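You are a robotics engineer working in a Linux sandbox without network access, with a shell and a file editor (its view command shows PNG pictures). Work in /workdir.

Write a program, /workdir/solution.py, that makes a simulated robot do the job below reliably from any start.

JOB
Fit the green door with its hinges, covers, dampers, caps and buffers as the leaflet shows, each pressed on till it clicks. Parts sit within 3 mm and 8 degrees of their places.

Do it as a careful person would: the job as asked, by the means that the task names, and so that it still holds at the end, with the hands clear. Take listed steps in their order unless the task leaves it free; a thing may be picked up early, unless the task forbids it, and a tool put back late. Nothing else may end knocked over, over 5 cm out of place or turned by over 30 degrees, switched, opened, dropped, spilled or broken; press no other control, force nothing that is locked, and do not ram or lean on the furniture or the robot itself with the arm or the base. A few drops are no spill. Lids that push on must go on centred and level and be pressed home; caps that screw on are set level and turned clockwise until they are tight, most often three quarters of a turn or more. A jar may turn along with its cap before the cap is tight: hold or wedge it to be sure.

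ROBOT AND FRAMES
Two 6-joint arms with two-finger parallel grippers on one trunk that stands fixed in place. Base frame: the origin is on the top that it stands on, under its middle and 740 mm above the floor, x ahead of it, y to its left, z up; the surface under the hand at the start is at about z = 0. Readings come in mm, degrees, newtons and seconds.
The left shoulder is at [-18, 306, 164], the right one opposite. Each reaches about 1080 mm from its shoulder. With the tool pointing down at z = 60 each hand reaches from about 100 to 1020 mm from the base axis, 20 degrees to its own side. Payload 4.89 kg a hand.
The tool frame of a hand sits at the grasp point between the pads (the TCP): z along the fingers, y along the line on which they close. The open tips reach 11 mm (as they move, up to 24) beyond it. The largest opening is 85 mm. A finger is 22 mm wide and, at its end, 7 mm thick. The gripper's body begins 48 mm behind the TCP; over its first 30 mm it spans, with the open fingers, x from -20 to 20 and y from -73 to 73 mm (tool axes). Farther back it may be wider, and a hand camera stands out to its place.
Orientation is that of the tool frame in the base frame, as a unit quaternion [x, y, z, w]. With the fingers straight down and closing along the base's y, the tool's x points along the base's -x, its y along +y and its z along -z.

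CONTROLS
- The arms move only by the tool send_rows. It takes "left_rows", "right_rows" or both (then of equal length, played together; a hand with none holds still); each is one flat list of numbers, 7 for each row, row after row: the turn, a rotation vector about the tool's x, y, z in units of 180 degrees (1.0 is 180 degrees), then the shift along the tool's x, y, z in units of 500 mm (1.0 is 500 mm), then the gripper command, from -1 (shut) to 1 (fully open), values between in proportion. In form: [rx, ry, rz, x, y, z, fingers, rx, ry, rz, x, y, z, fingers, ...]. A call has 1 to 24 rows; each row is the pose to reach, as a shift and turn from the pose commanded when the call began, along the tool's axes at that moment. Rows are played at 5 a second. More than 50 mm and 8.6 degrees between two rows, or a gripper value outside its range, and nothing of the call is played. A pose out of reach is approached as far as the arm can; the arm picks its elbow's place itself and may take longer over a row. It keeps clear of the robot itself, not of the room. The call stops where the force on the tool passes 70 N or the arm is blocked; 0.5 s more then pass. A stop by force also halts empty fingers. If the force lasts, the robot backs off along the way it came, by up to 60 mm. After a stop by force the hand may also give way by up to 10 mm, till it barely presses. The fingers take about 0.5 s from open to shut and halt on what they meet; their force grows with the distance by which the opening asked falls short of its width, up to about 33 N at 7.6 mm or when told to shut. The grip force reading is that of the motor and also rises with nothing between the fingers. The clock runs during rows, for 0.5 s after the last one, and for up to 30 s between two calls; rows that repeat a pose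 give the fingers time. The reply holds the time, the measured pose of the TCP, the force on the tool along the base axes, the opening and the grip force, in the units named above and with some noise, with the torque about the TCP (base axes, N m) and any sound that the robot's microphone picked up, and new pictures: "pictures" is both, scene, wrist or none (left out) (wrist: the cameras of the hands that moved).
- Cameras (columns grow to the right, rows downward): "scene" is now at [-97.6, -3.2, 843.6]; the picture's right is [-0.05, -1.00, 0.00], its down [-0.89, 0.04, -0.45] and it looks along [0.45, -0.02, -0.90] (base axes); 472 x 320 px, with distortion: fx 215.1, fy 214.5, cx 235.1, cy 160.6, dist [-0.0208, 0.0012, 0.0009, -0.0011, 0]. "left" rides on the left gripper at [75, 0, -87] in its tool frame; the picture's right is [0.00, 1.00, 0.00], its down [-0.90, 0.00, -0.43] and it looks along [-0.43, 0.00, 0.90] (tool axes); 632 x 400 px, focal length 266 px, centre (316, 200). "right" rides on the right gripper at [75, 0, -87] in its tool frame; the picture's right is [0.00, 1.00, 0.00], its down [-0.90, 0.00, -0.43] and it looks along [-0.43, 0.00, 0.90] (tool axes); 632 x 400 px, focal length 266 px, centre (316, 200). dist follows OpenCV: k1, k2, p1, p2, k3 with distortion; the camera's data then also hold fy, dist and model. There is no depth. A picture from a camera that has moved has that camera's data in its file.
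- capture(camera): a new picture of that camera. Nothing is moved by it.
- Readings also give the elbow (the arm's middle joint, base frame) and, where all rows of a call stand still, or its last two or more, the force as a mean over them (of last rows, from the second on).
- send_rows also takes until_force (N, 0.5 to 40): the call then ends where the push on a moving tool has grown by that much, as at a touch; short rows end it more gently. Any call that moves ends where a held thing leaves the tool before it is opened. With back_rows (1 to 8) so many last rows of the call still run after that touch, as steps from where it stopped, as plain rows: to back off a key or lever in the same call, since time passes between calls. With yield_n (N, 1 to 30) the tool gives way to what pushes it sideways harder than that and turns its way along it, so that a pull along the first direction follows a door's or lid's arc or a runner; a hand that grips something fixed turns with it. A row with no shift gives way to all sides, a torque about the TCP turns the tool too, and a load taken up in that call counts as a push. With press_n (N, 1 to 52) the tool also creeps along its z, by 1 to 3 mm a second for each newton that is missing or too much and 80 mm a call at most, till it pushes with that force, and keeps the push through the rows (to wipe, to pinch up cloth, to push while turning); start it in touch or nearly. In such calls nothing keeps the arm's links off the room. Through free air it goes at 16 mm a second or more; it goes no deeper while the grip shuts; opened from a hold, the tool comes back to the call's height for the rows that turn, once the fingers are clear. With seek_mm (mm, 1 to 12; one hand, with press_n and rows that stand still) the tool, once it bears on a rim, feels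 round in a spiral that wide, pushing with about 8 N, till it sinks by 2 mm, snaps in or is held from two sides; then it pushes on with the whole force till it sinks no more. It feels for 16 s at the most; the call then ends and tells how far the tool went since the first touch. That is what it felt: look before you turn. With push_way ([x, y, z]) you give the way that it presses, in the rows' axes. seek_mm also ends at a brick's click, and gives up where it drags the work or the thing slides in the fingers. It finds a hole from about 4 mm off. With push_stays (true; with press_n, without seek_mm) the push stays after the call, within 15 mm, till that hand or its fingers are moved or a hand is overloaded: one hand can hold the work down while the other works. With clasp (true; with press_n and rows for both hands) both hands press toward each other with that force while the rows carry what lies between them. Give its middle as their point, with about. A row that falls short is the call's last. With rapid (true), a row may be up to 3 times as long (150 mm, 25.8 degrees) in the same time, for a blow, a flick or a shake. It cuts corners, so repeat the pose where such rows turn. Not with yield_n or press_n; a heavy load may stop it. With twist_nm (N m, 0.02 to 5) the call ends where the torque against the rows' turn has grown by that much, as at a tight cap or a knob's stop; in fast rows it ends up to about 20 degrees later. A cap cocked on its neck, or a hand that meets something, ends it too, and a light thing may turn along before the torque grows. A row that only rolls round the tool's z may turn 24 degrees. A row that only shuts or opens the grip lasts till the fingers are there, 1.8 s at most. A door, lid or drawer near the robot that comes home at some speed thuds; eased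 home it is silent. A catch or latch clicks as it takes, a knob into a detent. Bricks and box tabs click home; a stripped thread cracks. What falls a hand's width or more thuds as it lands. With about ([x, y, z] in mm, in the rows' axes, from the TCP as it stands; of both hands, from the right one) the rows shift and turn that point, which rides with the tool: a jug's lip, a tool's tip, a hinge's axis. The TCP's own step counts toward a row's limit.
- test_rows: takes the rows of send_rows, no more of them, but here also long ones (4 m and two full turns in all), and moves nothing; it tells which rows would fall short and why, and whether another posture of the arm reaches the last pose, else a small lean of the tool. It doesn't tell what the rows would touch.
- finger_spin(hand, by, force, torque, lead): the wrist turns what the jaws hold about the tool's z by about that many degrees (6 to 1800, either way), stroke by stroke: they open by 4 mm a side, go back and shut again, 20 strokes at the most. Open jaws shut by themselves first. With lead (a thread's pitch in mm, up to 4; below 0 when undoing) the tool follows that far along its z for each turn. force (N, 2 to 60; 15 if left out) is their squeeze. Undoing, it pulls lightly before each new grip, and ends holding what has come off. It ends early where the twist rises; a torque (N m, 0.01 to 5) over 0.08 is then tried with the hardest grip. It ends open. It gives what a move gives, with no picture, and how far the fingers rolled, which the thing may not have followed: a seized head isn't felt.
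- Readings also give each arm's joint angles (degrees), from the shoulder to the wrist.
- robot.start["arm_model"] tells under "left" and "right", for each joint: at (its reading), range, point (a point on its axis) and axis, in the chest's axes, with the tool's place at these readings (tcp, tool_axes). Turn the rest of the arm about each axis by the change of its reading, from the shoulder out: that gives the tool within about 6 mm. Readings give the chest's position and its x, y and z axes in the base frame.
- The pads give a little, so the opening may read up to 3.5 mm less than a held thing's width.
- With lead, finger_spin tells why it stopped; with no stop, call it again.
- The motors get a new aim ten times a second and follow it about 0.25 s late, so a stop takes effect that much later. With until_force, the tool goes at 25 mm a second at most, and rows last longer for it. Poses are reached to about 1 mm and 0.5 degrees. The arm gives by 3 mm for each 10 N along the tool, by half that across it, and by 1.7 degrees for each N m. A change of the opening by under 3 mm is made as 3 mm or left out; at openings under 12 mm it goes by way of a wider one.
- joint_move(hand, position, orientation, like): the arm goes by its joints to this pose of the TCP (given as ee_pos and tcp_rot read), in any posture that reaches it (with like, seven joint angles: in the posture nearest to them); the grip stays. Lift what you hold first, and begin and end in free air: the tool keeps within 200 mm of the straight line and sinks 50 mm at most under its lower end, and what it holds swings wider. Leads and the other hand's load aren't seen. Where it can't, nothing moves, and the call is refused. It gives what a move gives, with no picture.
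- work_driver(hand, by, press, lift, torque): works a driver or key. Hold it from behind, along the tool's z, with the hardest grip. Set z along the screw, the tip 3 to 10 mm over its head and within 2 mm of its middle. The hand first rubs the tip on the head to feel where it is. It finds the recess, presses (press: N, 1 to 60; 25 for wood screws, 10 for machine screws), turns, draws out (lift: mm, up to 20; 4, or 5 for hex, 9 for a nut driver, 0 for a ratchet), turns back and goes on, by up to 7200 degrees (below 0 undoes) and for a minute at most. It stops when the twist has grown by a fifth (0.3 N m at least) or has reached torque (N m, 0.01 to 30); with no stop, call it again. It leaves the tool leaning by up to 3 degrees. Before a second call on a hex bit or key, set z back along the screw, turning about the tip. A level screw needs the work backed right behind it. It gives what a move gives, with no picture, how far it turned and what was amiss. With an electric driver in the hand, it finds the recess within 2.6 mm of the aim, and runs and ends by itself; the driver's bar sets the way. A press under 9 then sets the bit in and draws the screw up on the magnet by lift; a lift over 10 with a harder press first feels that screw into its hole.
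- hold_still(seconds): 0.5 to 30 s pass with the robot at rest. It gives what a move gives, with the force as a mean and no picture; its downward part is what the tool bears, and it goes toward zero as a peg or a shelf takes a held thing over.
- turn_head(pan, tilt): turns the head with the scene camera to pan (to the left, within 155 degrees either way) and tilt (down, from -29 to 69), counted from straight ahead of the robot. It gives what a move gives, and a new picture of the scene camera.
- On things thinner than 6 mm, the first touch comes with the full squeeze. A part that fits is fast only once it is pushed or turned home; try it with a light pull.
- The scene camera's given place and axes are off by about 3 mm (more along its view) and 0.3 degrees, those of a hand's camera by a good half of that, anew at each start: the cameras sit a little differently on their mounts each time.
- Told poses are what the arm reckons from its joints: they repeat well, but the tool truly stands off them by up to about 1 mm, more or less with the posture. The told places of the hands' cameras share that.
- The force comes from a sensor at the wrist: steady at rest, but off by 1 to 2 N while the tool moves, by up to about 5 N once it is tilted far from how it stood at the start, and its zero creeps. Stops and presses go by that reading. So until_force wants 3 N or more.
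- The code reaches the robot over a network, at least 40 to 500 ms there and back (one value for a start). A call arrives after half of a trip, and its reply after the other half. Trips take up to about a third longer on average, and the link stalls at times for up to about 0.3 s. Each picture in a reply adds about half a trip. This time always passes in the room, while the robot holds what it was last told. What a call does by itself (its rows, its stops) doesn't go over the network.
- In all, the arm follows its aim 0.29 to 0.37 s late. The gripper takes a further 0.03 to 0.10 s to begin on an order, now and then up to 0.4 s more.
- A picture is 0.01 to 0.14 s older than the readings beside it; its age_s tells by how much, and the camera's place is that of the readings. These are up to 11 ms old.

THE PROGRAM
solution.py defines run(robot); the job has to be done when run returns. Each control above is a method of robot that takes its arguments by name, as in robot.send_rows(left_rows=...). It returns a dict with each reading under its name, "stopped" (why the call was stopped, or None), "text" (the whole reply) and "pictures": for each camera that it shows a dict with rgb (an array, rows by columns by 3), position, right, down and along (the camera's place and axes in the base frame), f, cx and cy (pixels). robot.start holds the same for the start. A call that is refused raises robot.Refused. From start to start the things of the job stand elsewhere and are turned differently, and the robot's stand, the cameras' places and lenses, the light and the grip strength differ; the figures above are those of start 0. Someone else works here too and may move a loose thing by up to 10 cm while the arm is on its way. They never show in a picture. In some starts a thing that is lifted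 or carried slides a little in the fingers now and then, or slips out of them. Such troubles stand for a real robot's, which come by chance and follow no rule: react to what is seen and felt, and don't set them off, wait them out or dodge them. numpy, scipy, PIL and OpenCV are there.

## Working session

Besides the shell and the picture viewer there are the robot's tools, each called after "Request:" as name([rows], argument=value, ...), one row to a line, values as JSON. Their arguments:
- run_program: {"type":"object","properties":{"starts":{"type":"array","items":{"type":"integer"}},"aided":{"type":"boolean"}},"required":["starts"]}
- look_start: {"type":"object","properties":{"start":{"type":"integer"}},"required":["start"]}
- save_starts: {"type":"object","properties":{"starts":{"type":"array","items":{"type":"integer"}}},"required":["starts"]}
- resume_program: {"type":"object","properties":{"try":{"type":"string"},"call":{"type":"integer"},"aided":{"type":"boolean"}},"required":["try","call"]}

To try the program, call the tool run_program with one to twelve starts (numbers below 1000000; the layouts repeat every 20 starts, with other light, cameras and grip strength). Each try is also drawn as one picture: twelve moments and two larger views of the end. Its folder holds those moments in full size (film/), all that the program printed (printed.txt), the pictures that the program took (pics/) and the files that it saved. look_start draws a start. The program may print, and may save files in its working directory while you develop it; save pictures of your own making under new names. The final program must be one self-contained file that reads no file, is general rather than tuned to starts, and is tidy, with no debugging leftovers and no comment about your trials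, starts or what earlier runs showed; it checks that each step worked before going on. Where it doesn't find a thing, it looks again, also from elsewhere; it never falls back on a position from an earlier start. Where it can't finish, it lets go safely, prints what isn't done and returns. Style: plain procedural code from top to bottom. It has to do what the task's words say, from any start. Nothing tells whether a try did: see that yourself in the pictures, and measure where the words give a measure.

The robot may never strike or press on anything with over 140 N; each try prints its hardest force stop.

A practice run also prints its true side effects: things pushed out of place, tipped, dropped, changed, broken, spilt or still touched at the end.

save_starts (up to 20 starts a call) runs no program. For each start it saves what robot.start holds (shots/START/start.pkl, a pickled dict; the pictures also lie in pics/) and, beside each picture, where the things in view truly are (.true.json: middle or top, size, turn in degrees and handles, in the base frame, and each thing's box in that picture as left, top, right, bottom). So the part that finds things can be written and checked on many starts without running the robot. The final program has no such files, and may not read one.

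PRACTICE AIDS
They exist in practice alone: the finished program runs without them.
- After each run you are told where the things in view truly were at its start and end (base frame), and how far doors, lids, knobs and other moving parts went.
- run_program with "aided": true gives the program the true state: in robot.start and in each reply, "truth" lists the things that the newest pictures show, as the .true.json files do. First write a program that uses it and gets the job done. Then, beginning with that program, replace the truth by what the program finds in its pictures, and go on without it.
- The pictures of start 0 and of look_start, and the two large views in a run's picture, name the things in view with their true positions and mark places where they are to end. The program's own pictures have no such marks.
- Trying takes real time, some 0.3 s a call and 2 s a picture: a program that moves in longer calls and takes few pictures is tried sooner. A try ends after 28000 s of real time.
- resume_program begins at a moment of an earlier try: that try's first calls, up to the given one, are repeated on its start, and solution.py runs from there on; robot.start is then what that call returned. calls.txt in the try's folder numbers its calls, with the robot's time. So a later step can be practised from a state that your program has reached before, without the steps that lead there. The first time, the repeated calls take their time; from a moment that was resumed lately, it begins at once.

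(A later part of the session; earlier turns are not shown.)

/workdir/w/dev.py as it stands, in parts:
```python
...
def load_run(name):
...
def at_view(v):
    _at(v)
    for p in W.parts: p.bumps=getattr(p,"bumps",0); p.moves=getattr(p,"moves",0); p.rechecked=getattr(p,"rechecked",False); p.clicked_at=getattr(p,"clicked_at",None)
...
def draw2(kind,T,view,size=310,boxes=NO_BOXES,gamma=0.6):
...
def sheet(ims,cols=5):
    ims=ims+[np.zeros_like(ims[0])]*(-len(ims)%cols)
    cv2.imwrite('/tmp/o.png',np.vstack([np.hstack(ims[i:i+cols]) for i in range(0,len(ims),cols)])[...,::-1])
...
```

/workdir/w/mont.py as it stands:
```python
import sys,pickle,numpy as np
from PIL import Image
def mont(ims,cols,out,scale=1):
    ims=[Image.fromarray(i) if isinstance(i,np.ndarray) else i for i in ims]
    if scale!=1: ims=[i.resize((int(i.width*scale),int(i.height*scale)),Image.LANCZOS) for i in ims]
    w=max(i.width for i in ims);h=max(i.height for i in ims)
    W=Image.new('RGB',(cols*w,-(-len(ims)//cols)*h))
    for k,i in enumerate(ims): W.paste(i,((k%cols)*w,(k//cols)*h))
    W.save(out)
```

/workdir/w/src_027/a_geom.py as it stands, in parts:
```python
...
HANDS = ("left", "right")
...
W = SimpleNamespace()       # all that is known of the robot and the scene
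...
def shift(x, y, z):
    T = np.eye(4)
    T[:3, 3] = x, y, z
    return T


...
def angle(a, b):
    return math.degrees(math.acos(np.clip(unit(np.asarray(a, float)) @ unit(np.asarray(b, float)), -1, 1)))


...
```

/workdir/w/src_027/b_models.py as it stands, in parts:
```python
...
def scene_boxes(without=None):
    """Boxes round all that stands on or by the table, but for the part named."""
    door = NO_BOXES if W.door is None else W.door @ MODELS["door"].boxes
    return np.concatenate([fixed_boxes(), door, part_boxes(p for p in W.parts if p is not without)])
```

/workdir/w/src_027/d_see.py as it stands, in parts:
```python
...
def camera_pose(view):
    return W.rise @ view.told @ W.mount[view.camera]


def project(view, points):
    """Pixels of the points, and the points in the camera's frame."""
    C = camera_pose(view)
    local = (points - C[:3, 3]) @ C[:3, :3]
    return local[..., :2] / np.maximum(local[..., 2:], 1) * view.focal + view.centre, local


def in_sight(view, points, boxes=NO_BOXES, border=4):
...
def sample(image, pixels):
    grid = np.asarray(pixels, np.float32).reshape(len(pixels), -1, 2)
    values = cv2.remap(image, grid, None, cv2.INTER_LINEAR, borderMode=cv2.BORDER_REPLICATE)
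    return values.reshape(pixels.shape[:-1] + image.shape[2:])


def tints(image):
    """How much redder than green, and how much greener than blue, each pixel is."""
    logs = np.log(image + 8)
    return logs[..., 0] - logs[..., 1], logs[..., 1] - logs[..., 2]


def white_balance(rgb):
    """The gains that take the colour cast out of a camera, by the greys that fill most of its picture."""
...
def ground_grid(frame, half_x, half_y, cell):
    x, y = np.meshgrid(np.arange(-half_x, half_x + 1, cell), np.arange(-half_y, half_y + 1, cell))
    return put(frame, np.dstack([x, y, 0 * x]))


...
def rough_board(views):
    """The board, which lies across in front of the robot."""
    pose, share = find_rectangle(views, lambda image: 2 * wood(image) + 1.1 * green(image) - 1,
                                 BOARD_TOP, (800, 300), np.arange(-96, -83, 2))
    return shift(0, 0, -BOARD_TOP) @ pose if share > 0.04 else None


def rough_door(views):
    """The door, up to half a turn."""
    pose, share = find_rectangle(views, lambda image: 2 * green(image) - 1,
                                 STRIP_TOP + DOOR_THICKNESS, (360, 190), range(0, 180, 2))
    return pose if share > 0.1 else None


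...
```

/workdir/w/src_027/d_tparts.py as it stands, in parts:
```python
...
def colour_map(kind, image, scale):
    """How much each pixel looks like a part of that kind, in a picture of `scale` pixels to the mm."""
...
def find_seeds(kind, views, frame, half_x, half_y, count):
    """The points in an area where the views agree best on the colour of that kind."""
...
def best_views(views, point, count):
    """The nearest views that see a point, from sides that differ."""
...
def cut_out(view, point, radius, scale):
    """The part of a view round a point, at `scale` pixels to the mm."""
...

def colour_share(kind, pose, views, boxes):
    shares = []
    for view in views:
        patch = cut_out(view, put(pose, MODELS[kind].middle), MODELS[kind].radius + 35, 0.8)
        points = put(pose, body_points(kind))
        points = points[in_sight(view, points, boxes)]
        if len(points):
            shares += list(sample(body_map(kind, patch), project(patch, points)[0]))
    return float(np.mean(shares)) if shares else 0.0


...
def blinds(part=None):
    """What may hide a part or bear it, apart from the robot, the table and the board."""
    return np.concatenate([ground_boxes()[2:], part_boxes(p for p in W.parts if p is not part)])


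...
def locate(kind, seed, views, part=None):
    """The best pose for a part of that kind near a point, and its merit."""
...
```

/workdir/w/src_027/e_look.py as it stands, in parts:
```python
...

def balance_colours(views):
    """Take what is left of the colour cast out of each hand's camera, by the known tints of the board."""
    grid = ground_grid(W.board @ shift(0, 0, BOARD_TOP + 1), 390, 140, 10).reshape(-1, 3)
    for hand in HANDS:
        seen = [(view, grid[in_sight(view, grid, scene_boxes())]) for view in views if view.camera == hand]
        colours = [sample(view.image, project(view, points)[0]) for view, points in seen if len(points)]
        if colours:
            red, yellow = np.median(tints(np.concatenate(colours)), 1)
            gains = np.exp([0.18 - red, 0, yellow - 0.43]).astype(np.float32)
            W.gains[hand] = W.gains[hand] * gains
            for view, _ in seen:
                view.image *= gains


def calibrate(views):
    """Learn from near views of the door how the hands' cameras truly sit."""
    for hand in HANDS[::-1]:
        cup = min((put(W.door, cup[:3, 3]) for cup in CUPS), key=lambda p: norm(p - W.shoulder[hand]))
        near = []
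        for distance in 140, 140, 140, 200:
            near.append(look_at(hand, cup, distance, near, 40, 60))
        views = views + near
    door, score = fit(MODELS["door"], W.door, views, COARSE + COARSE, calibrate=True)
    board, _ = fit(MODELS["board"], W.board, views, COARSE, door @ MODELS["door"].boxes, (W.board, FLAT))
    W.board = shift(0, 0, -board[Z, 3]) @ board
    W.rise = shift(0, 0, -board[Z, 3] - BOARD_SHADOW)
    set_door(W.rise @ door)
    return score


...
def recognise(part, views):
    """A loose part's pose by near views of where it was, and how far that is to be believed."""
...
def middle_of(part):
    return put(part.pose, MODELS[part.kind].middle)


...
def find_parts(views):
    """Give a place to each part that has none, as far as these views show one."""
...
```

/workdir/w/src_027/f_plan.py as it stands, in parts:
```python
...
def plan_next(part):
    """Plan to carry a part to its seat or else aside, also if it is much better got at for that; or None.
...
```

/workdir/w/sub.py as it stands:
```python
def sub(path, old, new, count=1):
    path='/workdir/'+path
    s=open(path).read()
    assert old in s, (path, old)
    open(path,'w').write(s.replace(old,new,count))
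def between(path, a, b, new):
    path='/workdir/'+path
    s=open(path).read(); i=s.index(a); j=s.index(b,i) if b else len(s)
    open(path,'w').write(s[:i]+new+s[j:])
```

```bash
cd /workdir; cat > /tmp/p1.py <<'E'
exec(open('/workdir/w/sub.py').read())
between('src/e_look.py','def balance_colours','def calibrate','''def balance_colours(views):
    """Take what is left of the colour cast out of each hand's camera, by the grey of the table."""
    grid = ground_grid(W.board @ shift(0, 0, 1), 500, 300, 10).reshape(-1, 3)
    for hand in HANDS:
        seen = [(view, grid[in_sight(view, grid, scene_boxes())]) for view in views if view.camera == hand]
        colours = [sample(view.image, project(view, points)[0]) for view, points in seen if len(points)]
        if colours:
            red, yellow = np.median(tints(np.concatenate(colours)), 1)
            gains = np.exp([0.02 - red, 0, yellow - 0.055]).astype(np.float32)
            W.gains[hand] = W.gains[hand] * gains
            for view, _ in seen:
                view.image *= gains


''')
sub('src/d_tparts.py','''        points = points[in_sight(view, points, boxes)]
        if len(points):
''','''        points = points[in_sight(view, points, boxes)]
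        if kind == "hinge" and angle(camera_pose(view)[:3, 3] - pose[:3, 3], pose[:3, Z]) > 75:
            shares += [0.55] * len(points)
        elif len(points):
''')
sub('src/d_tparts.py','''def colour_share(kind, pose, views, boxes):
''','''def colour_share(kind, pose, views, boxes):
    """How much of a part at that pose has its colour. Of a hinge whose marks are turned away, that can't be told."""
''')
E
python3 /tmp/p1.py; grep -n "hinge" runs/027_start157/log.txt | cut -c1-200 | head -40
cat > /tmp/t1.py <<'E'
exec(open('/workdir/w/dev.py').read())
views,log=load_run('027_start157')
ims=[]
for n in (35,41):
    at_view(views[n]); v=views[n]
    p=min((p for p in W.parts if p.kind=='hinge' and p.pose is not None and p.seat is None),key=lambda p:norm(project(v,p.pose[:3,3])[0]-v.centre))
    vs=views[n-1:n+1]
    pose,value=recognise(p,vs)
    print(n,value,pose[:3,3],Rotation.from_matrix(pose[:3,:3]).as_euler('ZYX',degrees=True))
    p.pose=pose
    ims+=[draw2('hinge',pose,x,boxes=blinds(p)) for x in vs]
    t=time.time(); plan=plan_next(p); print('plan',time.time()-t, plan and (plan.pick.hand,plan.place.hand,plan.meeting is not None,plan.place.seat is not None,plan.cost))
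sheet(ims,4)
E
python3 /tmp/t1.py
```

```text
3: == hinge c42 t68 setbacks 0
4:  [104 c47 v21] identify hinge r [239.1 -187.6  24.3][-25.6 16.1 -0.] moved 0.8 m0.82
5:  [104 c47 v21] plan_carry hinge to seat c12 r w16/36 t16 at [31.  0. 32.] room 0 e3 -> r w16/28 t2 at [31.  0. 32.] room 0 e9 [409. -26.] cpu 5
17:  [176 c91 v27] confirm hinge DONE clicked True
18: == hinge c91 t176 setbacks 0
19:Setback: a hinge is not where it was thought to be.
20: == hinge c95 t181 setbacks 1
22:Setback: a hinge is not where it was thought to be.
23: == hinge c108 t233 setbacks 2
25:Setback: a hinge is not where it was thought to be.
26: == hinge c120 t287 setbacks 3
28:Setback: a hinge is not where it was thought to be.
29: == hinge c148 t359 setbacks 4
31:Setback: a hinge is not where it was thought to be.
32: == hinge c176 t424 setbacks 5
33:Setback: a hinge can't be found.
34: == hinge c212 t471 setbacks 9
36:Setback: a hinge is not where it was thought to be.
37: == hinge c252 t579 setbacks 10
39:Setback: a hinge is not where it was thought to be.
40: == hinge c294 t663 setbacks 11
41:Setback: a hinge can't be found.
42: == hinge c332 t714 setbacks 15
43:Setback: a hinge can't be found.
44: == hinge c371 t795 setbacks 19
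45:Setback: a hinge can't be found.
46: == hinge c409 t862 setbacks 23
47:Setback: a hinge can't be found.
48: == hinge c447 t936 setbacks 27
49:Setback: a hinge can't be found.
50: == hinge c485 t1009 setbacks 31
52:Setback: a hinge is not where it was thought to be.
53: == hinge c526 t1120 setbacks 32
54:Setback: a hinge can't be found.
55: == hinge c562 t1166 setbacks 36
57:Setback: a hinge is not where it was thought to be.
58:Not fitted: hinge, cover, cover, damper, damper, cap, cap, buffer, buffer.
35 0.5463325494367997 [120.7  246.3   22.02] [-127.17   -0.55  179.93]
plan 13.661929607391357 ('left', 'right', True, True, np.float64(105.20108375274047))
41 0.4980202830916708 [120.51 245.7   22.76] [-127.35   -1.35 -179.56]
plan 11.751644849777222 ('right', 'left', True, True, np.float64(123.54303762991299))
```

```bash
cd /workdir; cat src/f_plan.py
```

```text
# ---------------------------------------------------------------- planning

PINCH = 100         # the cost of a mere pinch with the fingers' corners, which is no good for fitting a part
# The ways to take each kind: the axis along which the fingers close, the slab between the two faces,
# the area of a firm hold, the best place for its middle, and a cost.
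GRIPS = {
    "hinge": [(Y, box(19, 83, -8, 8, 8.5, 21.5), 250, (31, 0, 15), 0)]
    + [(Y, shift(0, 0, 15) @ turn(X, a) @ box(19, 83, -10, 10, -4.5, 4.5), 180, (31, 0, 15), PINCH)
       for a in (-66, -48, 48, 66)],
    "cover": [(Y, box(-11, 11, -34.5, 34.5, -4, 3.5), 110, (0, 0, 1), 0),
              (X, box(-11.5, 11.5, -34, 34, -2, 3.5), 90, (0, 0, 1), 2)],
    "damper": [(Y, box(-13, 13, -11.5, 11.5, -10, 10), 290, (0, 0, 3), 0),
               (X, box(-25, 14, -3, 3, 1.5, 7.5), 36, (-5.5, 0, 4.5), 12),
               (Z, box(-13, 13, -11, 11, -10.5, 10.5), 330, (0, 0, 0), 14)],
    "cap": [(Y, box(-14.5, 14.5, -11.2, 11.2, -6, 5.5), 180, (0, 0, 1), 0),
            (X, box(-15, 15, -11, 11, 0, 5.5), 110, (0, 0, 3), 8),
            (Z, box(-14.5, 14.5, -11, 11, -6, 6), 330, (0, 0, 0), 14)],
    "buffer": [(Y, box(-0.5, 0.5, -7, 7, 0.5, 7.5), 5.2, (0, 0, 4.5), 0),
               (Y, box(-0.5, 0.5, -3.8, 3.8, -7.5, -1), 3.2, (0, 0, -5.5), 0),
               (Z, box(-3, 3, -3, 3, -9, 9), 30, (0, 0, 0), 6),
               (Y, box(-4, -3, -6.8, 6.8, 2, 6), 1.5, (-3.5, 0, 4), PINCH)],
}
# Where a fingertip presses each kind home, and with about what force it clicks.
PRESS_SPOTS = {"hinge": (-9, 0, 2), "cover": (-1, 0, 4), "damper": (0, 0, 10.5), "cap": (0, 0, 6), "buffer": (0, 0, 9)}
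CLICK_FORCE = {"hinge": 22, "cover": 18, "damper": 16, "cap": 8, "buffer": 14}
# At which shifts along its seat each kind is pressed while it is still in the grip, till it clicks.
PRESS_SHIFTS = {"hinge": (), "cover": (0, -2.6, 2.6), "damper": (0, 2.6, -2.6), "cap": (0, 2.6, -2.6), "buffer": (0,)}
DOOR_WEIGHT, HOLD_FORCES = 7.0, (16, 26, 38, 50)
HOVER, BACK_OFF, HANDOVER_COST = 26.0, 45.0, 35.0


@functools.cache
def grasps(kind):
    """All grasps of a kind: tool poses in the part's frame, with widths, costs, families and fingertip corners."""
    found, (margin, pitch) = [], (1.2, 1.0) if kind == "buffer" else (0.5, 3.0)
    for number, (axis, slab, enough, aim, extra) in enumerate(GRIPS[kind]):
        half = norm(slab[:3, :3], axis=0)
        axes = slab[:3, :3] / half
        across, width = axes[:, axis], 2 * half[axis]
        counts = [1 if k == axis else max(1, round(3 * half[k])) for k in range(3)]
        face = put(slab, list(itertools.product(*((2 * np.arange(n) + 1) / n - 1 for n in counts)))) - aim
        cell = 8 * half.prod() / width / len(face)
        tips = [(x, y * (width / 2 + 3), tip_reach(width)) for x in (-10.7, 10.7) for y in (-1, 1)]
        for degrees, offset in itertools.product(range(0, 360, 15), np.arange(-48, 55, pitch)):
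            way = axes @ turn(axis, degrees)[:3, (axis + 1) % 3]
            side = np.cross(across, way)
            beside = face[np.abs(face @ side - offset) < 10.9 - margin]
            ahead = beside @ way
            for short in np.r_[-4:6:1.0, 6:17:2.0] if len(beside) else ():
                depth = ahead.max() - short
                held = (ahead < depth - margin) & (ahead > depth - 30)
                share = held.sum() * cell / enough
                for flip in (1, -1) if share > 0.45 else ():
                    T = shift(*(aim + offset * side + (depth - tip_reach(width)) * way))
                    T[:3, :3] = np.c_[flip * side, flip * across, way]
                    cost = (extra + 25 * max(0, 1 - share) + 0.25 * norm(beside[held].mean(0)) + 0.1 * abs(offset)
                            + 2 * max(0, 3.5 - depth + ahead[held].mean()) + 0.05 * abs(short)
                            + 7 * (kind == "hinge" and T[X, X] > 0))
                    found.append((T, width, cost, hash((number, degrees, flip, round(offset / 6))), put(T, tips)))
    return SimpleNamespace(**dict(zip(("pose", "width", "cost", "family", "tips"), map(np.array, zip(*found)))))


@functools.cache
def own_cost(kind, k):
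    """How near the fingers come, in a grasp, to those pieces of the part that they are not to touch."""
    g = grasps(kind)
    gripper = g.pose[k] @ gripper_boxes(g.width[k] + 4 + (g.cost[k] >= PINCH))
    return 10 * shortfall(box_gap(gripper, MODELS[kind].boxes, 3), 0.9, 1.9)


def shortfall(gap, least, wanted):
    """A cost from 0, at the wanted gap, to 1 at the least one, and endless below that."""
    return np.inf if gap < least else (max(0.0, wanted - gap) / (wanted - least)) ** 2


def boxes_near(boxes, point, distance):
    return boxes[point_gaps(point, boxes) < distance]


def swept_fingers(width, gape):
    """Boxes round the fingers as they come along the tool's z and shut from the gape to the width."""
    wide, half_shut = gripper_boxes(gape)[:10], gripper_boxes((width + gape) / 2)[:10:5]
    return np.concatenate([wide, half_shut, shift(0, 0, -15) @ wide, shift(0, 0, -35) @ wide])


def room_cost(tool, width, gapes, boxes):
    """How tight it is for the gripper to come to a pose and to open or shut there; and the gape to use."""
    shut = tool @ gripper_boxes(width)
    tight = 12 * shortfall(min(box_gap(shut[:10], boxes, 3), box_gap(shut[10:], boxes, 9) - 6), 0.6, 2.0)
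    best = np.inf, None
    for wider, cost in gapes if tight < np.inf else ():
        gape = min(width + wider, FULL_OPEN)
        gap = box_gap(tool @ swept_fingers(width, gape), boxes, 3)
        best = min(best, (cost + 12 * shortfall(gap, 0.4, 2.0), gape), key=lambda b: b[0])
        if best[0] < cost + 2:
            break
    return tight + best[0], best[1]


def reach_cost(hand, poses, boxes, other=None):
    """How awkward these tool poses are for an arm; endless if it can't take one of them."""
    postures = [solve_arm(hand, T) for T in poses]
    if any(q is None for q in postures) or np.ptp(postures, axis=0).max() > 45:
        return np.inf
    q = np.array(postures)
    gap = arm_gap(hand, q, hand_balls(40), boxes, other or base_balls(OTHER[hand]), hand_too=False).min()
    balls = arm_balls(hand, q[0], hand_balls(40))
    shoulder = ball_gap(*balls, *base_balls(OTHER[hand], 8))
    if shoulder < 20 and ball_gap(*balls, *W.resting[OTHER[hand]]).max() < 26 - W.daring:
        return np.inf
    limit = np.minimum(q - JOINT_LOW - (0, 0, 9, 0, 0, 0), JOINT_HIGH - q).min()
    return 8 * shortfall(gap, 6, 30) + 4 * shortfall(limit, 1, 15) + min(30, max(0, 30 - shoulder))


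def way_out(load, tool, boxes):
    """A free way for the hand with a part, as a shift: up, or more or less back along the tool."""
    load = np.concatenate([load, tool @ gripper_boxes(0)[10:]])
    higher = boxes[corners(boxes)[:, :, Z].max(1) > corners(load)[:, :, Z].min() + 14]
    start = min(box_gap(load, higher), 1) - 1.5
    for way in (UP, unit(UP - tool[:3, Z]), -tool[:3, Z], unit(2 * UP - 3 * tool[:3, Z] * (1, 1, 0))):
        if all(box_gap(shift(*way * far) @ load, higher, 3) > start for far in (6, 14, 24, 36, BACK_OFF)):
            return way * BACK_OFF
    return None


PICK_GAPES = ((20, 0), (12, 3), (7, 8), (4, 16))
RELEASE_GAPES = ((12, 0), (7, 2), (4, 6))


def lean_cost(tilt):
    return np.where(tilt < 64, tilt / 8 + (tilt / 22) ** 2, np.inf)


def arm_cost(hand, tool, boxes, kind, seat):
    """The cost of a hand's coming to a tool pose, and at a seat that of the other's holding the door."""
    way = [tool, shift(0, 0, BACK_OFF) @ tool, tool @ shift(0, 0, -BACK_OFF)]
    across = abs(tool[Y, 3] - W.board[Y, 3]) / 25 * (near_hand(tool[:3, 3]) != hand)
    cost = reach_cost(hand, way, boxes) + across + 5 * len(W.balked[hand])
    return cost if seat is None or cost == np.inf else cost + plan_hold(hand, way, kind, seat)[0]


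def make_stop(kind, pose, seat, grasp, width, gapes, near):
    """What it takes to get the fingers to a part at a pose, and away again."""
    tool = pose @ grasp
    tight, gape = room_cost(tool, width, gapes, near)
    way = way_out(pose @ MODELS[kind].boxes, tool, near) if tight < np.inf else None
    return SimpleNamespace(cost=np.inf if way is None else tight, gape=gape, way=way, grasp=grasp, width=width,
                           pose=pose, seat=seat, lift=0 if seat is None else (inv(W.door @ seat) @ pose)[Z, 3])


def make_site(kind, pose, boxes, gapes, firm, seat=None, extra=0.0):
    """A pose at which a part is to be taken or left, with a first guess at the cost of each grasp there."""
    g = grasps(kind)
    tilt = np.degrees(np.arccos(np.clip(-g.pose[:, :3, Z] @ pose[Z, :3], -1, 1)))
    guess = extra + lean_cost(tilt) + np.where((g.cost >= PINCH) & firm, np.inf, 0)
    gaps = point_gaps(put(pose, g.tips[guess < np.inf]), boxes_near(boxes, pose[:3, 3], 90)).min((1, 2), initial=9)
    guess[guess < np.inf] += np.where(gaps < 0.6, np.inf, 12 * (np.maximum(0, 2 - gaps) / 1.4) ** 2)
    return SimpleNamespace(kind=kind, pose=pose, seat=seat, gapes=gapes, guess=guess, boxes=boxes,
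                           near=boxes_near(boxes, pose[:3, 3], 230), arms={}, room={})


def out_of_reach(hand, tool):
    """Whether an arm has no posture for a tool pose, or only one like those that it has balked at."""
    q = solve_arm(hand, tool)
    return q is None or any((np.abs(q - balked) < (4, 4, 4, 9, 9, 30)).all() for balked in W.balked[hand])


def site_cost(site, hand, k, limit):
    """The cost of a grasp at a site for a hand, or anything above the limit once that is passed."""
    g = grasps(site.kind)
    tool = site.pose @ g.pose[k]
    key = hand, *np.round(tool[:3, :3].ravel() * 8), *np.round(tool[:3, 3] / 20)
    if key not in site.arms:
        site.arms[key] = arm_cost(hand, tool, site.boxes, site.kind, site.seat)
    cost = site.guess[k] + site.arms[key]
    if cost >= limit or own_cost(site.kind, k) == np.inf or out_of_reach(hand, tool):
        return np.inf
    if k not in site.room:
        site.room[k] = make_stop(site.kind, site.pose, site.seat, g.pose[k], g.width[k], site.gapes, site.near)
    return cost + site.room[k].cost + own_cost(site.kind, k) / 2


def stop_at(site, hand, k):
    return SimpleNamespace(hand=hand, effort=site_cost(site, hand, k, np.inf), **vars(site.room[k]))


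def in_order(table):
    """The finite entries of a table, least first, as (value, row, column)."""
    rows, columns = np.nonzero(np.isfinite(table))
    order = np.argsort(table[rows, columns])
    return zip(table[rows, columns][order], rows[order], columns[order])


def plan_direct(pick, places):
    best, tries = SimpleNamespace(cost=np.inf), 0
    own = grasps(pick.kind).cost
    for guess, j, k in in_order(np.array([own + pick.guess + place.guess for place in places])):
        tries += best.cost < np.inf
        if guess >= best.cost - 20 * (tries > 600):
            break
        for hand in HANDS:
            cost = own[k] + site_cost(pick, hand, k, best.cost - own[k] - places[j].guess[k])
            if cost < best.cost:
                cost += site_cost(places[j], hand, k, best.cost - cost)
            if cost < best.cost:
                best = SimpleNamespace(cost=cost, pick=stop_at(pick, hand, k), place=stop_at(places[j], hand, k),
                                       meeting=None)
    return best


def good_stops(sites, hand, count):
    """The best grasps at these sites for a hand, no two of one family."""
    g, found = grasps(sites[0].kind), {}
    for _, j, k in in_order(np.array([g.cost + site.guess for site in sites])):
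        if len(found) >= count:
            break
        old = found.get(g.family[k], (np.inf,))[0]
        cost = g.cost[k] + site_cost(sites[j], hand, k, old - g.cost[k])
        if cost < old:
            found[g.family[k]] = cost, stop_at(sites[j], hand, k)
    return list(found.values())


def plan_meeting(giver, taker, boxes):
    """Where in the air a part is best passed from one grasp to the other: (cost, its pose)."""
    best = np.inf, None
    turns = Rotation.random(500, random_state=1).as_matrix()
    tilts = sum(np.degrees(np.arccos(-turns[:, Z] @ stop.grasp[:3, Z])) ** 2 for stop in (giver, taker)) / 1000
    for R, tilt in sorted(zip(turns, tilts), key=lambda t: t[1])[:200]:
        for place in (0, -60, 130), (0, 20, 150), (0, -40, 210):
            pose = shift(*put(W.board, place))
            pose[:3, :3], cost, balls = R, tilt + place[Z] / 60, None
            for stop in giver, taker:
                way = [pose @ stop.grasp @ shift(0, 0, -back) for back in (0, BACK_OFF)]
                cost += reach_cost(stop.hand, way, boxes, balls) if cost < best[0] else np.inf
                if cost < best[0] and balls is None:
                    balls = arm_balls(stop.hand, solve_arm(stop.hand, way[0]), hand_balls(0)[:0])
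                if cost < best[0] and box_gap(way[0] @ gripper_boxes(50), boxes) < 20:
                    cost = np.inf
            if cost < best[0]:
                best = cost, pose
    return best


def plan_handover(pick, places, limit):
    """Take the part with one hand and pass it to the other, which gets a better hold of it."""
    pairs, best = [], SimpleNamespace(cost=limit)
    for hand in HANDS:
        givers = good_stops([pick], hand, 60)
        for (a, giver), (b, taker) in itertools.product(givers, good_stops(places, OTHER[hand], 24) if givers else ()):
            pairs.append((HANDOVER_COST + a + b, giver, taker))
    meetings = 0
    for cost, giver, taker in sorted(pairs, key=lambda pair: pair[0]):
        if cost >= best.cost or meetings > (8 if best.cost < limit else 40):
            break
        for one, two, wider in (giver, taker, 10), (taker, giver, 14):
            gape = min(one.width + wider, FULL_OPEN)
            moving = np.concatenate([swept_fingers(one.width, gape), gripper_boxes(one.width)])
            if cost < best.cost:
                cost += 8 * shortfall(box_gap(one.grasp @ moving, two.grasp @ gripper_boxes(two.width), 4), 1.4, 3.5)
        if cost < best.cost:
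            meetings += 1
            more, pose = plan_meeting(giver, taker, pick.boxes)
            if cost + more < best.cost:
                best = SimpleNamespace(cost=cost + more, pick=giver, place=taker, meeting=pose)
    return best


def plan_carry(part, goals):
    """The best way to bring a part to one of the goals, each (pose, seat or None, cost); or None."""
    boxes, firm = scene_boxes(part), any(seat is not None for _, seat, _ in goals)
    pick = make_site(part.kind, part.pose, widened(boxes, 1.2 * (part.bumps % 3)), PICK_GAPES, firm)
    pick.guess += W.random.uniform(0, 3 * part.setbacks, len(pick.guess))
    places = [make_site(part.kind, pose, boxes, RELEASE_GAPES, firm, seat, cost) for pose, seat, cost in goals]
    best = plan_direct(pick, places)
    if best.cost > (HANDOVER_COST + 15 if firm else 3 * PINCH):
        best = min(best, plan_handover(pick, places, best.cost), key=lambda plan: plan.cost)
    return best if best.cost < np.inf else None


def plan_leave(hand, goals):
    """At which of the goals a hand can best leave its part, held as it is, if need be from a little higher; or None."""
    part, boxes, best = W.load[hand], scene_boxes(), (np.inf, None)
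    for goal, seat, extra in goals:
        for lift in (0, 3, 6, 12) if seat is None else (0, 1.5, 3):
            pose = shift(0, 0, lift) @ goal
            tool = pose @ inv(part.in_hand)
            cost = extra + 5 * lift + lean_cost(angle(tool[:3, Z], -UP))
            if cost < best[0]:
                stop = make_stop(part.kind, pose, seat, inv(part.in_hand), W.width[hand], RELEASE_GAPES,
                                 boxes_near(boxes, pose[:3, 3], 230))
                cost += stop.cost
            if cost < best[0] and stop.lift < 6.6:
                cost += arm_cost(hand, tool, boxes, part.kind, seat)
                best = min(best, (cost, SimpleNamespace(hand=hand, **vars(stop))), key=lambda b: b[0])
    return best[1]


def lying_on(kind, seat):
    """The loose parts that take up the room of a seat for that kind."""
    room = W.door @ seat @ MODELS[kind].boxes
    return [p for p in W.parts if p.seat is None and box_gap(part_boxes([p]), room) < 2]


def seat_goals(part):
    """The free seats for a part, but for one that its fellow lies on. A buffer may be let go part way in."""
    kind = part.kind
    seats = [seat for seat in free_seats(kind) if all(p.kind != kind or p is part for p in lying_on(kind, seat))]
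    lifts = ((0, 0), (3, 3), (5, 7)) if kind == "buffer" else ((0, 0),)
    return [(W.door @ seat @ twin @ shift(0, 0, lift), seat @ twin, cost) for seat in seats
            for twin in twins(kind)[::3 if kind == "buffer" else 1] for lift, cost in lifts]


def work_boxes():
    """The room that the work on the hinges needs beside the door."""
    return W.door @ np.array(CUPS) @ box(0, 90, -15, 15, -40, 40)


def rest_goals(part, lying, on_door):
    """Places with room all round to lay a part down: best upright, else on its side or as it was lying."""
    model, start = MODELS[part.kind], lying[:3, 3]
    things = np.concatenate([W.board @ SURROUNDINGS[1:], W.board @ BOARD_BOXES[1:], work_boxes(),
                             part_boxes(p for p in W.parts if p is not part)])
    with_door = np.concatenate([things, W.door @ MODELS["door"].boxes])
    grounds = [(W.board @ shift(0, 0, BOARD_TOP), 385 - model.radius, 135 - model.radius, with_door),
               (W.board @ shift(0, -215, 0), 300, 20, np.concatenate([with_door, HEAD_POST]))]
    if on_door:
        grounds.append((W.door @ shift(0, -15, 0), 100, 20, things[point_gaps(W.door[:3, 3], things) > 26]))
    attitudes = [(turn(Y, 90 * (part.kind == "buffer")), 0), (shift(*-start) @ lying, 40)]
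    if part.kind in ("damper", "cap") and lying[Z, Z] < -0.5:
        attitudes += [(turn(X, 90), 20), (turn(X, -90), 20)]
    spots = []
    for ground, half_x, half_y, boxes in grounds:
        points = ground_grid(ground, half_x, half_y, 20).reshape(-1, 3)
        room = point_gaps(points + 5 * UP, boxes).min(1) - model.radius
        reach = norm(np.abs(points[:, :2]) - SHOULDER[:2], axis=1)
        costs = (np.maximum(0, 55 - room) / 3 + np.maximum(0, 330 - reach) / 20 + norm(points - start, axis=1) / 50
                 + np.maximum(0, 230 - points[:, X]) / 10 + W.random.uniform(0, 2, len(points)))
        for _ in range(2):
            k = costs.argmin()
            if room[k] > 8:
                spots.append((costs[k], points[k], ground))
            costs[norm(points - points[k], axis=1) < 120] = np.inf
    goals = []
    for cost, point, ground in sorted(spots, key=lambda spot: spot[0])[:3]:
        for (attitude, more), yaw in itertools.product(attitudes, np.arange(0, 360, 45) + W.random.uniform(0, 45)):
            pose = turn(Z, yaw) @ attitude @ shift(*-model.middle)
            pose = shift(0, 0, 0.5 - put(pose, model.points)[:, Z].min()) @ pose
            goals.append((shift(*point - ground[:3, 3]) @ ground @ pose, None, cost + more))
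    return goals


def plan_next(part):
    """Plan to carry a part to its seat or else aside, also if it is much better got at for that; or None.

    For a part that is hard to get at, the arms dare to come nearer to the robot, which stops them if that is too near.
    Once that has happened often, the part is now and then left to be pushed instead.
    """
    best, balks = (np.inf, None, 0), sum(map(len, W.balked.values()))
    if balks > 3 and part.setbacks % 5 == 3:
        return None
    for W.daring, aside in itertools.product((0, 6, 12), (False, True)):
        extra = 2 * W.daring * (1 + balks) + (10 + 20 * part.moves) * aside
        if extra + 20 < best[0]:
            plan = plan_carry(part, rest_goals(part, part.pose, True) if aside else seat_goals(part))
            if plan is not None:
                trouble = plan.cost if aside else plan.pick.effort
                trouble += W.random.uniform(0, 5 * part.setbacks) * (trouble > 30)
                best = min(best, (extra + trouble, plan, W.daring), key=lambda b: b[0])
    _, plan, W.daring = best
    return plan


def steadiness(kind, seat, holds, force):
    """How far inside its bearing the load on the door stays, when it is held at points and a part is pressed on."""
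    if W.bearing is None or differs("door", W.bearing[0], W.door) > 2:
        points = door_bearing()
        W.bearing = W.door, ConvexHull(np.concatenate([points + c for c in circle(1, 4)])).equations
    spot = put(seat, PRESS_SPOTS[kind])[:2]
    loads = [(force * holds + push * spot) / (DOOR_WEIGHT + force + push) for push in (0, 1.2 * CLICK_FORCE[kind] + 3)]
    return -(np.array(loads) @ W.bearing[1][:, :2].T + W.bearing[1][:, 2]).max((0, 2))


def fingertip_pose(point, yaw, lean=0.0, toward=0.0):
    """The tool with its shut fingertips on a point; its top leans that much toward a heading."""
    tilt = turn(Z, toward) @ turn(Y, lean) @ turn(Z, -toward)
    return shift(*point) @ tilt @ turn(Z, yaw) @ DOWN @ shift(0, 0, -tip_reach(0))


def plan_hold(worker, work_poses, kind, seat):
    """How the other hand is to hold the door while a part is pressed on: (cost, tool pose or None, force)."""
    if steadiness(kind, seat, np.zeros((1, 2)), 0)[0] > 14:
        return 0, None, 0
    hand, boxes, extra = OTHER[worker], scene_boxes(), hand_balls(0)
    middles, radii = arm_balls(worker, np.array([solve_arm(worker, T) for T in work_poses]), hand_balls(60))
    work = middles.reshape(-1, 3), np.tile(radii, len(work_poses))
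    holds = ground_grid(np.eye(4), 160, 80, 20).reshape(-1, 3)
    margins = np.array([steadiness(kind, seat, holds[:, :2], force) for force in HOLD_FORCES])
    strains = np.where(margins < 3, np.inf, np.maximum(0, 28 - margins) / 3 + np.array(HOLD_FORCES)[:, None] / 12)
    points = put(W.door, holds)
    room = norm(points[:, None] - middles[0, -20:], axis=2).min(1)
    costs = strains.min(0) + np.maximum(0, 230 - room) / 25 + norm(points - W.shoulder[hand], axis=1) / 300
    holes = W.door @ np.concatenate([CUPS @ box(-18, 18, -18, 18, 0, 1), BUFFER_HOLES @ box(-1, 1, -1, 1, 0, 1)])
    costs[(room < 70) | (point_gaps(points, np.concatenate([part_boxes(W.parts), holes])).min(1) < 26)] = np.inf
    best = np.inf, None, 0
    for _ in range(10):
        k = costs.argmin()
        if costs[k] + 0.5 >= best[0]:
            break
        away = np.degrees(np.arctan2(*(points[k] - middles[0, -20])[1::-1]))
        for lean, yaw in [(0, a) for a in range(0, 360, 45)] + list(itertools.product((15, 30), (90, 270))):
            cost = costs[k] + lean / 8
            pose = fingertip_pose(points[k], away + yaw, lean, away)
            q = solve_arm(hand, pose) if cost + 0.5 < best[0] else None
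            if q is not None:
                cost += 14 * shortfall(ball_gap(*arm_balls(hand, q, extra), *work), 16, 70) + abs(q[5]) / 400
            if q is not None and cost < best[0]:
                cost += reach_cost(hand, [pose, shift(0, 0, 30) @ pose], boxes, base_balls(worker))
                if cost < best[0] and box_gap(shift(0, 0, 15) @ pose @ gripper_boxes(0), boxes) > 8:
                    best = cost, pose, HOLD_FORCES[strains[:, k].argmin()]
        costs[norm(points - points[k], axis=1) < 30] = np.inf
    return best


def plan_press(part, seat):
    """How a hand is to press on a part with its shut fingertips: (hand, tool pose at the touch), or None."""
    boxes, best = scene_boxes(part), (np.inf, None)
    near = boxes_near(scene_boxes(), part.pose[:3, 3], 230)
    spot = put(part.pose, PRESS_SPOTS[part.kind])
    for hand, lean, yaw in itertools.product(HANDS, (0, 12, -12, 24, -24), range(0, 360, 15)):
        pose = W.door @ fingertip_pose(put(inv(W.door), spot), yaw, lean, yaw + 90)
        q = solve_arm(hand, pose)
        if q is not None and hand != W.holder:
            cost = abs(lean) / 2 + np.abs(q - posture(hand)).max() / 30 + norm(tool_pose(hand)[:3, 3] - spot) / 80
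            if cost < best[0]:
                cost += 8 * shortfall(box_gap(shift(0, 0, 4 + abs(lean) / 8) @ pose @ gripper_boxes(0), near), 0.3, 3)
            if cost < best[0]:
                way = [pose, shift(0, 0, 25) @ pose]
                cost += reach_cost(hand, way, boxes, standing_balls(OTHER[hand]) if W.holder else None)
            if cost < best[0] and W.holder is None:
                cost += plan_hold(hand, way, part.kind, seat)[0]
            if cost < best[0]:
                best = cost, (hand, pose)
    return best[1]


def on_board(point):
    return (np.abs(put(inv(W.board), point)[:2]) < (390, 140)).all()


def shove_moves(part):
    """The shifts by which a part can slide along the ground, each with the cost of the place that it comes to."""
    model, moves = MODELS[part.kind], []
    points, middle = put(part.pose, model.at) + UP, middle_of(part)
    boxes = boxes_near(scene_boxes(part), middle, 320)
    higher = boxes[corners(boxes)[:, :, Z].max(1) > points[:, Z].min() + 2]
    least = np.minimum(0, point_gaps(points, higher).min(0)) - 1
    for way in np.c_[circle(1, 24), np.zeros(24)] @ W.board[:3, :3].T:
        for far in range(10, 130, 10):
            end, room = middle + way * far, point_gaps(points + way * far, higher).min(0)
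            if (room < least).any() or end[X] < min(130, middle[X]) or on_board(middle) > on_board(end):
                break
            if far % 30 == 0:
                cost = (far / 20 + max(0, 280 - norm(np.abs(end[:2]) - SHOULDER[:2])) / 4 + W.random.uniform(0, 4)
                        + (25 - room.min(initial=25)) / 2 + norm(end - W.board[:3, 3]) / 12)
                moves.append((cost, way * far))
    return sorted(moves, key=lambda move: move[0])


def plan_shove(thing, boxes, moves, heights, spread):
    """How a hand can push a thing, given by its boxes, by one of the moves; or None.

    Its fingertips are at one of these heights, and spread that far or else shut.
    """
    middle, best = np.average(thing[:, :3, 3], 0, np.abs(np.linalg.det(thing))), (np.inf, None)
    leans = [(0, 0)] + list(itertools.product((20, 35, 50), range(0, 360, 45)))
    shapes = {(spread, 0), (spread, 180), (0, 0), (0, 90), (0, 180), (0, 270)}
    for (extra, move), (lean, toward), (width, roll), height in itertools.product(moves, leans, shapes, heights):
        way, fingers = unit(move), gripper_boxes(width)
        yaw = math.degrees(math.atan2(way[Y], way[X]))
        pose = fingertip_pose(middle, yaw + roll, lean, yaw + toward)
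        narrow = (spread - width) / 3 + 5 * (width == roll % 180 == 0)
        cost = extra + lean_cost(lean) + width * abs(pose[Z, Y]) + narrow + (height - heights[0]) / 2
        if cost >= best[0] or all(solve_arm(hand, pose) is None for hand in HANDS):
            continue
        pose = shift(0, 0, height - corners(pose @ fingers)[..., Z].min()) @ pose
        while box_gap(pose @ fingers, thing) < 3:
            pose = shift(*-2 * way) @ pose
        path = [shift(*share * (move + 4 * way)) @ pose for share in np.linspace(0, 1, 7)]
        if all(box_gap(shift(*way * far) @ pose @ fingers, thing) > -1.5 for far in (7, 11, 15)):
            continue
        cost += 8 * shortfall(min(box_gap(T @ fingers, boxes, 4) for T in path), 1.5, 4)
        for hand in HANDS if cost < best[0] else ():
            total = cost + sum(reach_cost(hand, [T, shift(0, 0, BACK_OFF) @ T], boxes) for T in path[::3]) / 3
            if total < best[0]:
                best = total, SimpleNamespace(hand=hand, start=pose, end=path[-1], width=width)
    return best[1]
```

View /tmp/o.png

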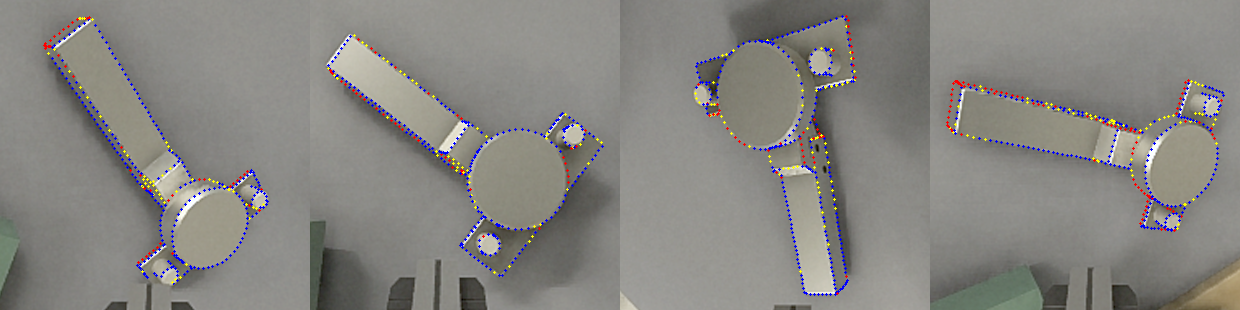

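```bash
cd /workdir; cat > w/stress.py <<'E'
exec(open('/workdir/w/dev.py').read())
def spoil(rgb,gain,blur,noise,rng):
    im=rgb.astype(np.float32)
    if blur: im=cv2.GaussianBlur(im,(0,0),blur)
    im=im*np.array(gain,np.float32)+rng.normal(0,noise,im.shape).astype(np.float32)
    return im.round().clip(0,255).astype(np.uint8)
def stock(name,gain=(1,1,1),blur=0,noise=0,ref=None):
    views,log=load_run(name); rng=np.random.default_rng(0)
    st=pickle.loads(log[0][2]); 
    vs=views[:12]; vars(W).update(st); W.daring=0
    known=[(p.kind,middle_of(p)) for p in W.parts if p.pose is not None]
    for p in W.parts: p.pose=None; p.misses=[]
    for v in vs: v.rgb=spoil(v.rgb,gain,blur,noise,rng)
    for h in HANDS:
        g=white_balance([v for v in vs if v.camera==h][0].rgb)
        for v in vs:
            if v.camera==h:
                v.rgb=(v.rgb*g).round().clip(0,255).astype(np.uint8); v.image=cv2.GaussianBlur(v.rgb.astype(np.float32),(0,0),0.6)
    rd=rough_door(vs); rb=rough_board(vs)
    balance_colours(vs)
    find_parts(vs)
    got=[(p.kind,middle_of(p)) for p in W.parts if p.pose is not None]
    miss=[k for k,c in known if not any(k==k2 and norm(c-c2)<10 for k2,c2 in got)]
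    extra=[(k,c.round()) for k,c in got if not any(k==k2 and norm(c-c2)<10 for k2,c2 in known)]
    print(name,gain,blur,noise,'door',rd is not None and round(norm((rd-W.door)[:2,3])),'board',rb is not None and round(norm((rb-W.board)[:2,3])),'miss',miss,'extra',extra,flush=True)
if __name__=='__main__':
    for a in sys.argv[1:]: eval(a)
E
(timeout 560 python3 w/stress.py "stock('027_start154')" "stock('027_start154',(1.2,1.2,1.2))" "stock('027_start140',(1.8,1.8,1.8))" "stock('027_start140',(2.2,2.2,2.2))" "stock('026_start101',(.45,.45,.45),0,3)" "stock('026_start101',(1,1,1),1.3,0)" > /tmp/s1.txt 2>&1 &
timeout 560 python3 w/stress.py "stock('025_start116',(.5,.5,.5),0,4)" "stock('025_start116',(1.2,1,.8))" "stock('026_start137',(1.7,1.7,1.7))" "stock('026_start137',(1.3,1.6,1.9))" "stock('026_start137',(1,1,1),0,10)" "stock('026_start107',(1.9,1.6,1.3),1.0,4)" > /tmp/s2.txt 2>&1; wait); cat /tmp/s1.txt /tmp/s2.txt
```

```text
027_start154 (1, 1, 1) 0 0 door 2 board 1 miss [] extra [('hinge', array([  28., -225.,   30.]))]
027_start154 (1.2, 1.2, 1.2) 0 0 door 2 board False miss ['cap'] extra [('hinge', array([  28., -225.,   30.])), ('cap', array([228.,  99.,  10.]))]
027_start140 (1.8, 1.8, 1.8) 0 0 door 1 board 3 miss [] extra []
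027_start140 (2.2, 2.2, 2.2) 0 0 door 1 board False miss ['cover'] extra [('cover', array([516., 127.,  19.]))]
026_start101 (0.45, 0.45, 0.45) 0 3 door 2 board 5 miss [] extra []
026_start101 (1, 1, 1) 1.3 0 door 1 board 5 miss [] extra []
025_start116 (0.5, 0.5, 0.5) 0 4 door 3 board 2 miss ['cover', 'damper'] extra [('cover', array([517., 284.,  13.])), ('damper', array([223., 333.,  20.]))]
025_start116 (1.2, 1, 0.8) 0 0 door 3 board 2 miss ['damper'] extra [('damper', array([223., 333.,  20.]))]
026_start137 (1.7, 1.7, 1.7) 0 0 door 1 board False miss [] extra []
026_start137 (1.3, 1.6, 1.9) 0 0 door False board False miss ['hinge', 'cap'] extra []
026_start137 (1, 1, 1) 0 10 door 2 board 2 miss [] extra []
026_start107 (1.9, 1.6, 1.3) 1.0 4 door 1 board 1 miss ['cap'] extra []
```

```bash
cd /workdir; cat > /tmp/t2.py <<'E'
__name__='x'
exec(open('/workdir/w/stress.py').read())
views,log=load_run('027_start154')
st=pickle.loads(log[0][2]); vs=views[:12]; vars(W).update(st); W.daring=0
print([(p.kind,middle_of(p).round()) for p in W.parts if p.pose is not None])
g=dict(W.gains); balance_colours(vs); print({h:W.gains[h]/g[h] for h in HANDS})
seeds=find_seeds('hinge',vs,W.board@shift(0,-40,0),540,290,16)
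for s in seeds: print(s.round(), round(locate('hinge',s,vs)[1],2))
ims=[]
for n in (7,8,10,11):
    v=vs[n]; c=cut_out(v,np.array([528,-254,30.]),90,1.3)
    ims.append(cv2.resize(c.image.clip(0,255).astype(np.uint8),(300,300)))
for n in (7,8,10,11):
    v=vs[n]; scale=v.focal[0]/max(camera_pose(v)[Z,3],120)
    m=colour_map('hinge',v.image,scale).astype(np.float32)
    c=cut_out(SimpleNamespace(**{**vars(v),'image':np.dstack([m*255]*3)}),np.array([528,-254,30.]),90,1.3)
    ims.append(cv2.resize(c.image.clip(0,255).astype(np.uint8),(300,300)))
sheet(ims,4)
E
python3 /tmp/t2.py
```

```text
[('hinge', array([451., 350.,  30.])), ('cover', array([254., 388.,  13.])), ('cover', array([ 290., -256.,   12.])), ('damper', array([329., 436.,  18.])), ('damper', array([ 275., -152.,   20.])), ('cap', array([280., 445.,  15.])), ('cap', array([ 349., -306.,   16.])), ('buffer', array([297., 347.,  16.])), ('buffer', array([ 376., -147.,   15.]))]
{'left': array([1., 1., 1.]), 'right': array([0.99, 1.  , 1.06])}
[  45. -237.   24.] 0.55
[453. 350.  42.] 0.8
[ 537. -256.   33.] 0.64
[  69. -213.   33.] 0.0
[517. 215.  15.] 0.15
[ 504. -247.   24.] 0.23
[  93. -201.   60.] 0.0
[290. 496.   6.] 0.09
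[480. 350.  42.] 0.79
[317. 496.   6.] 0.09
[517. 179.  15.] 0.13
[257. 496.   6.] 0.08
[ 564. -252.   15.] 0.64
[485. 497.   6.] 0.11
[517. 278.  15.] 0.17
[517. 242.  15.] 0.17
```

View /tmp/o.png

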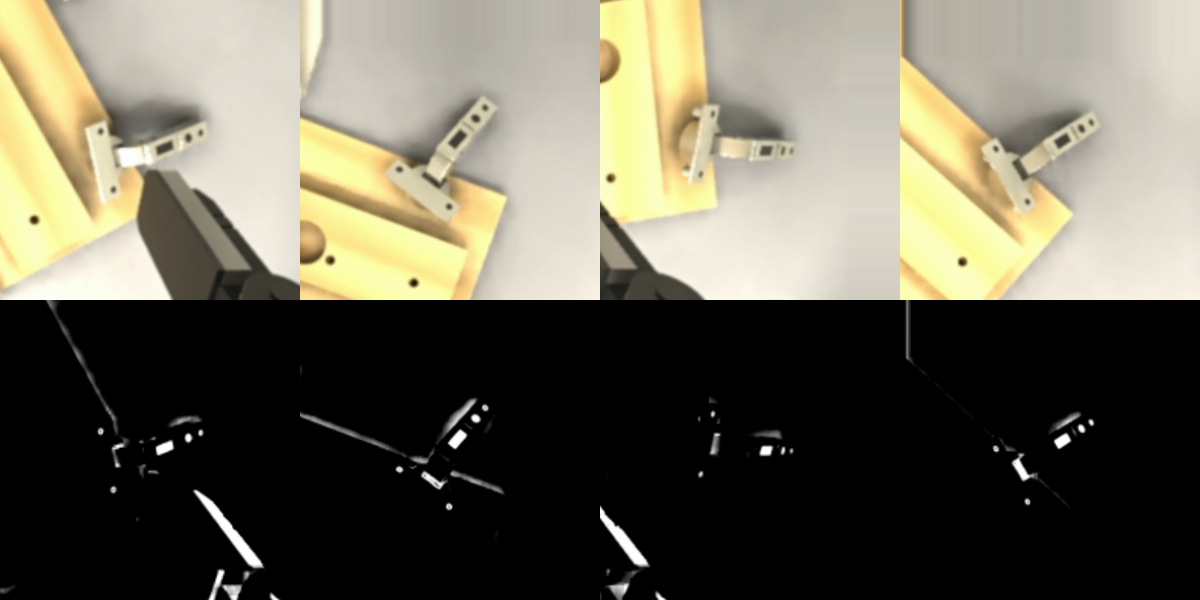

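```bash
cd /workdir; cat > /tmp/t2.py <<'E'
__name__='x'
exec(open('/workdir/w/stress.py').read())
views,log=load_run('027_start154')
st=pickle.loads(log[0][2]); vs=views[:12]; vars(W).update(st); W.daring=0
balance_colours(vs)
s=np.array([45,-237,24.]); pose,val=locate('hinge',s,vs); bv=best_views(vs,s,4)
print(pose[:3,3],Rotation.from_matrix(pose[:3,:3]).as_euler('ZYX',degrees=True),val,len(bv),colour_share('hinge',pose,bv,blinds()))
sheet([draw2('hinge',pose,x,boxes=blinds(),gamma=1) for x in bv]+[cv2.resize(x.rgb,(310,310)) for x in bv],4)
E
python3 /tmp/t2.py; grep -n "def base_balls" -A22 src/c_arm.py; grep -n "LINK_OF\|^SHOULDER" src/*.py | head
```

```text
[  -4.56 -231.05   32.03] [ 19.45  -1.27 116.6 ] 0.5538716551577204 1 0.55
156:def base_balls(hand, count=FIXED_BALLS):
157-    """The part of an arm that stays where it is, however the arm moves; with more balls, its shoulder at rest too."""
158-    middles, radii = arm_balls(hand, (10, -5, 110, 105, 90, 0), hand_balls(0))
159-    return middles[:count], radii[:count]
160-
161-
162-# ---------------------------------------------------------------- moving
163-
164-def note(reading):
165-    W.reading = {**W.reading, "heard": None, **reading}
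166-    W.clicks += str(reading.get("heard")).count("snap") + str(reading.get("heard")).count("click")
167-    return W.reading
168-
169-
170-def check_grip(hand):
171-    """Notice when a part is no longer between the fingers."""
172-    part = W.load[hand]
173-    if part is not None and opening(hand) < min(W.width[hand] - 4, 5):
174-        part.near, part.in_hand, W.load[hand] = tool_pose(hand)[:3, 3], None, None
175-        raise Setback(f"the {part.kind} has slipped from the fingers")
176-
177-
178-def play(hand, poses, **options):
src/c_arm.py:4:SHOULDER = np.array([60.0, 420, 164])
src/c_arm.py:22:LINK_OF = np.array([i for i, link in enumerate(LINK_BALLS) for _ in link])
src/c_arm.py:118:    link = np.r_[LINK_OF, np.full(len(extra), 5)]
src/c_arm.py:152:    return middles, radii + np.r_[np.where(LINK_OF > 0, 18, 0), np.full(len(radii) - len(LINK_OF), 8)]
src/d_see.py:18:        balls.append(np.c_[middles, radii][:np.sum(LINK_OF < (3 if hand == camera else 5))])
```

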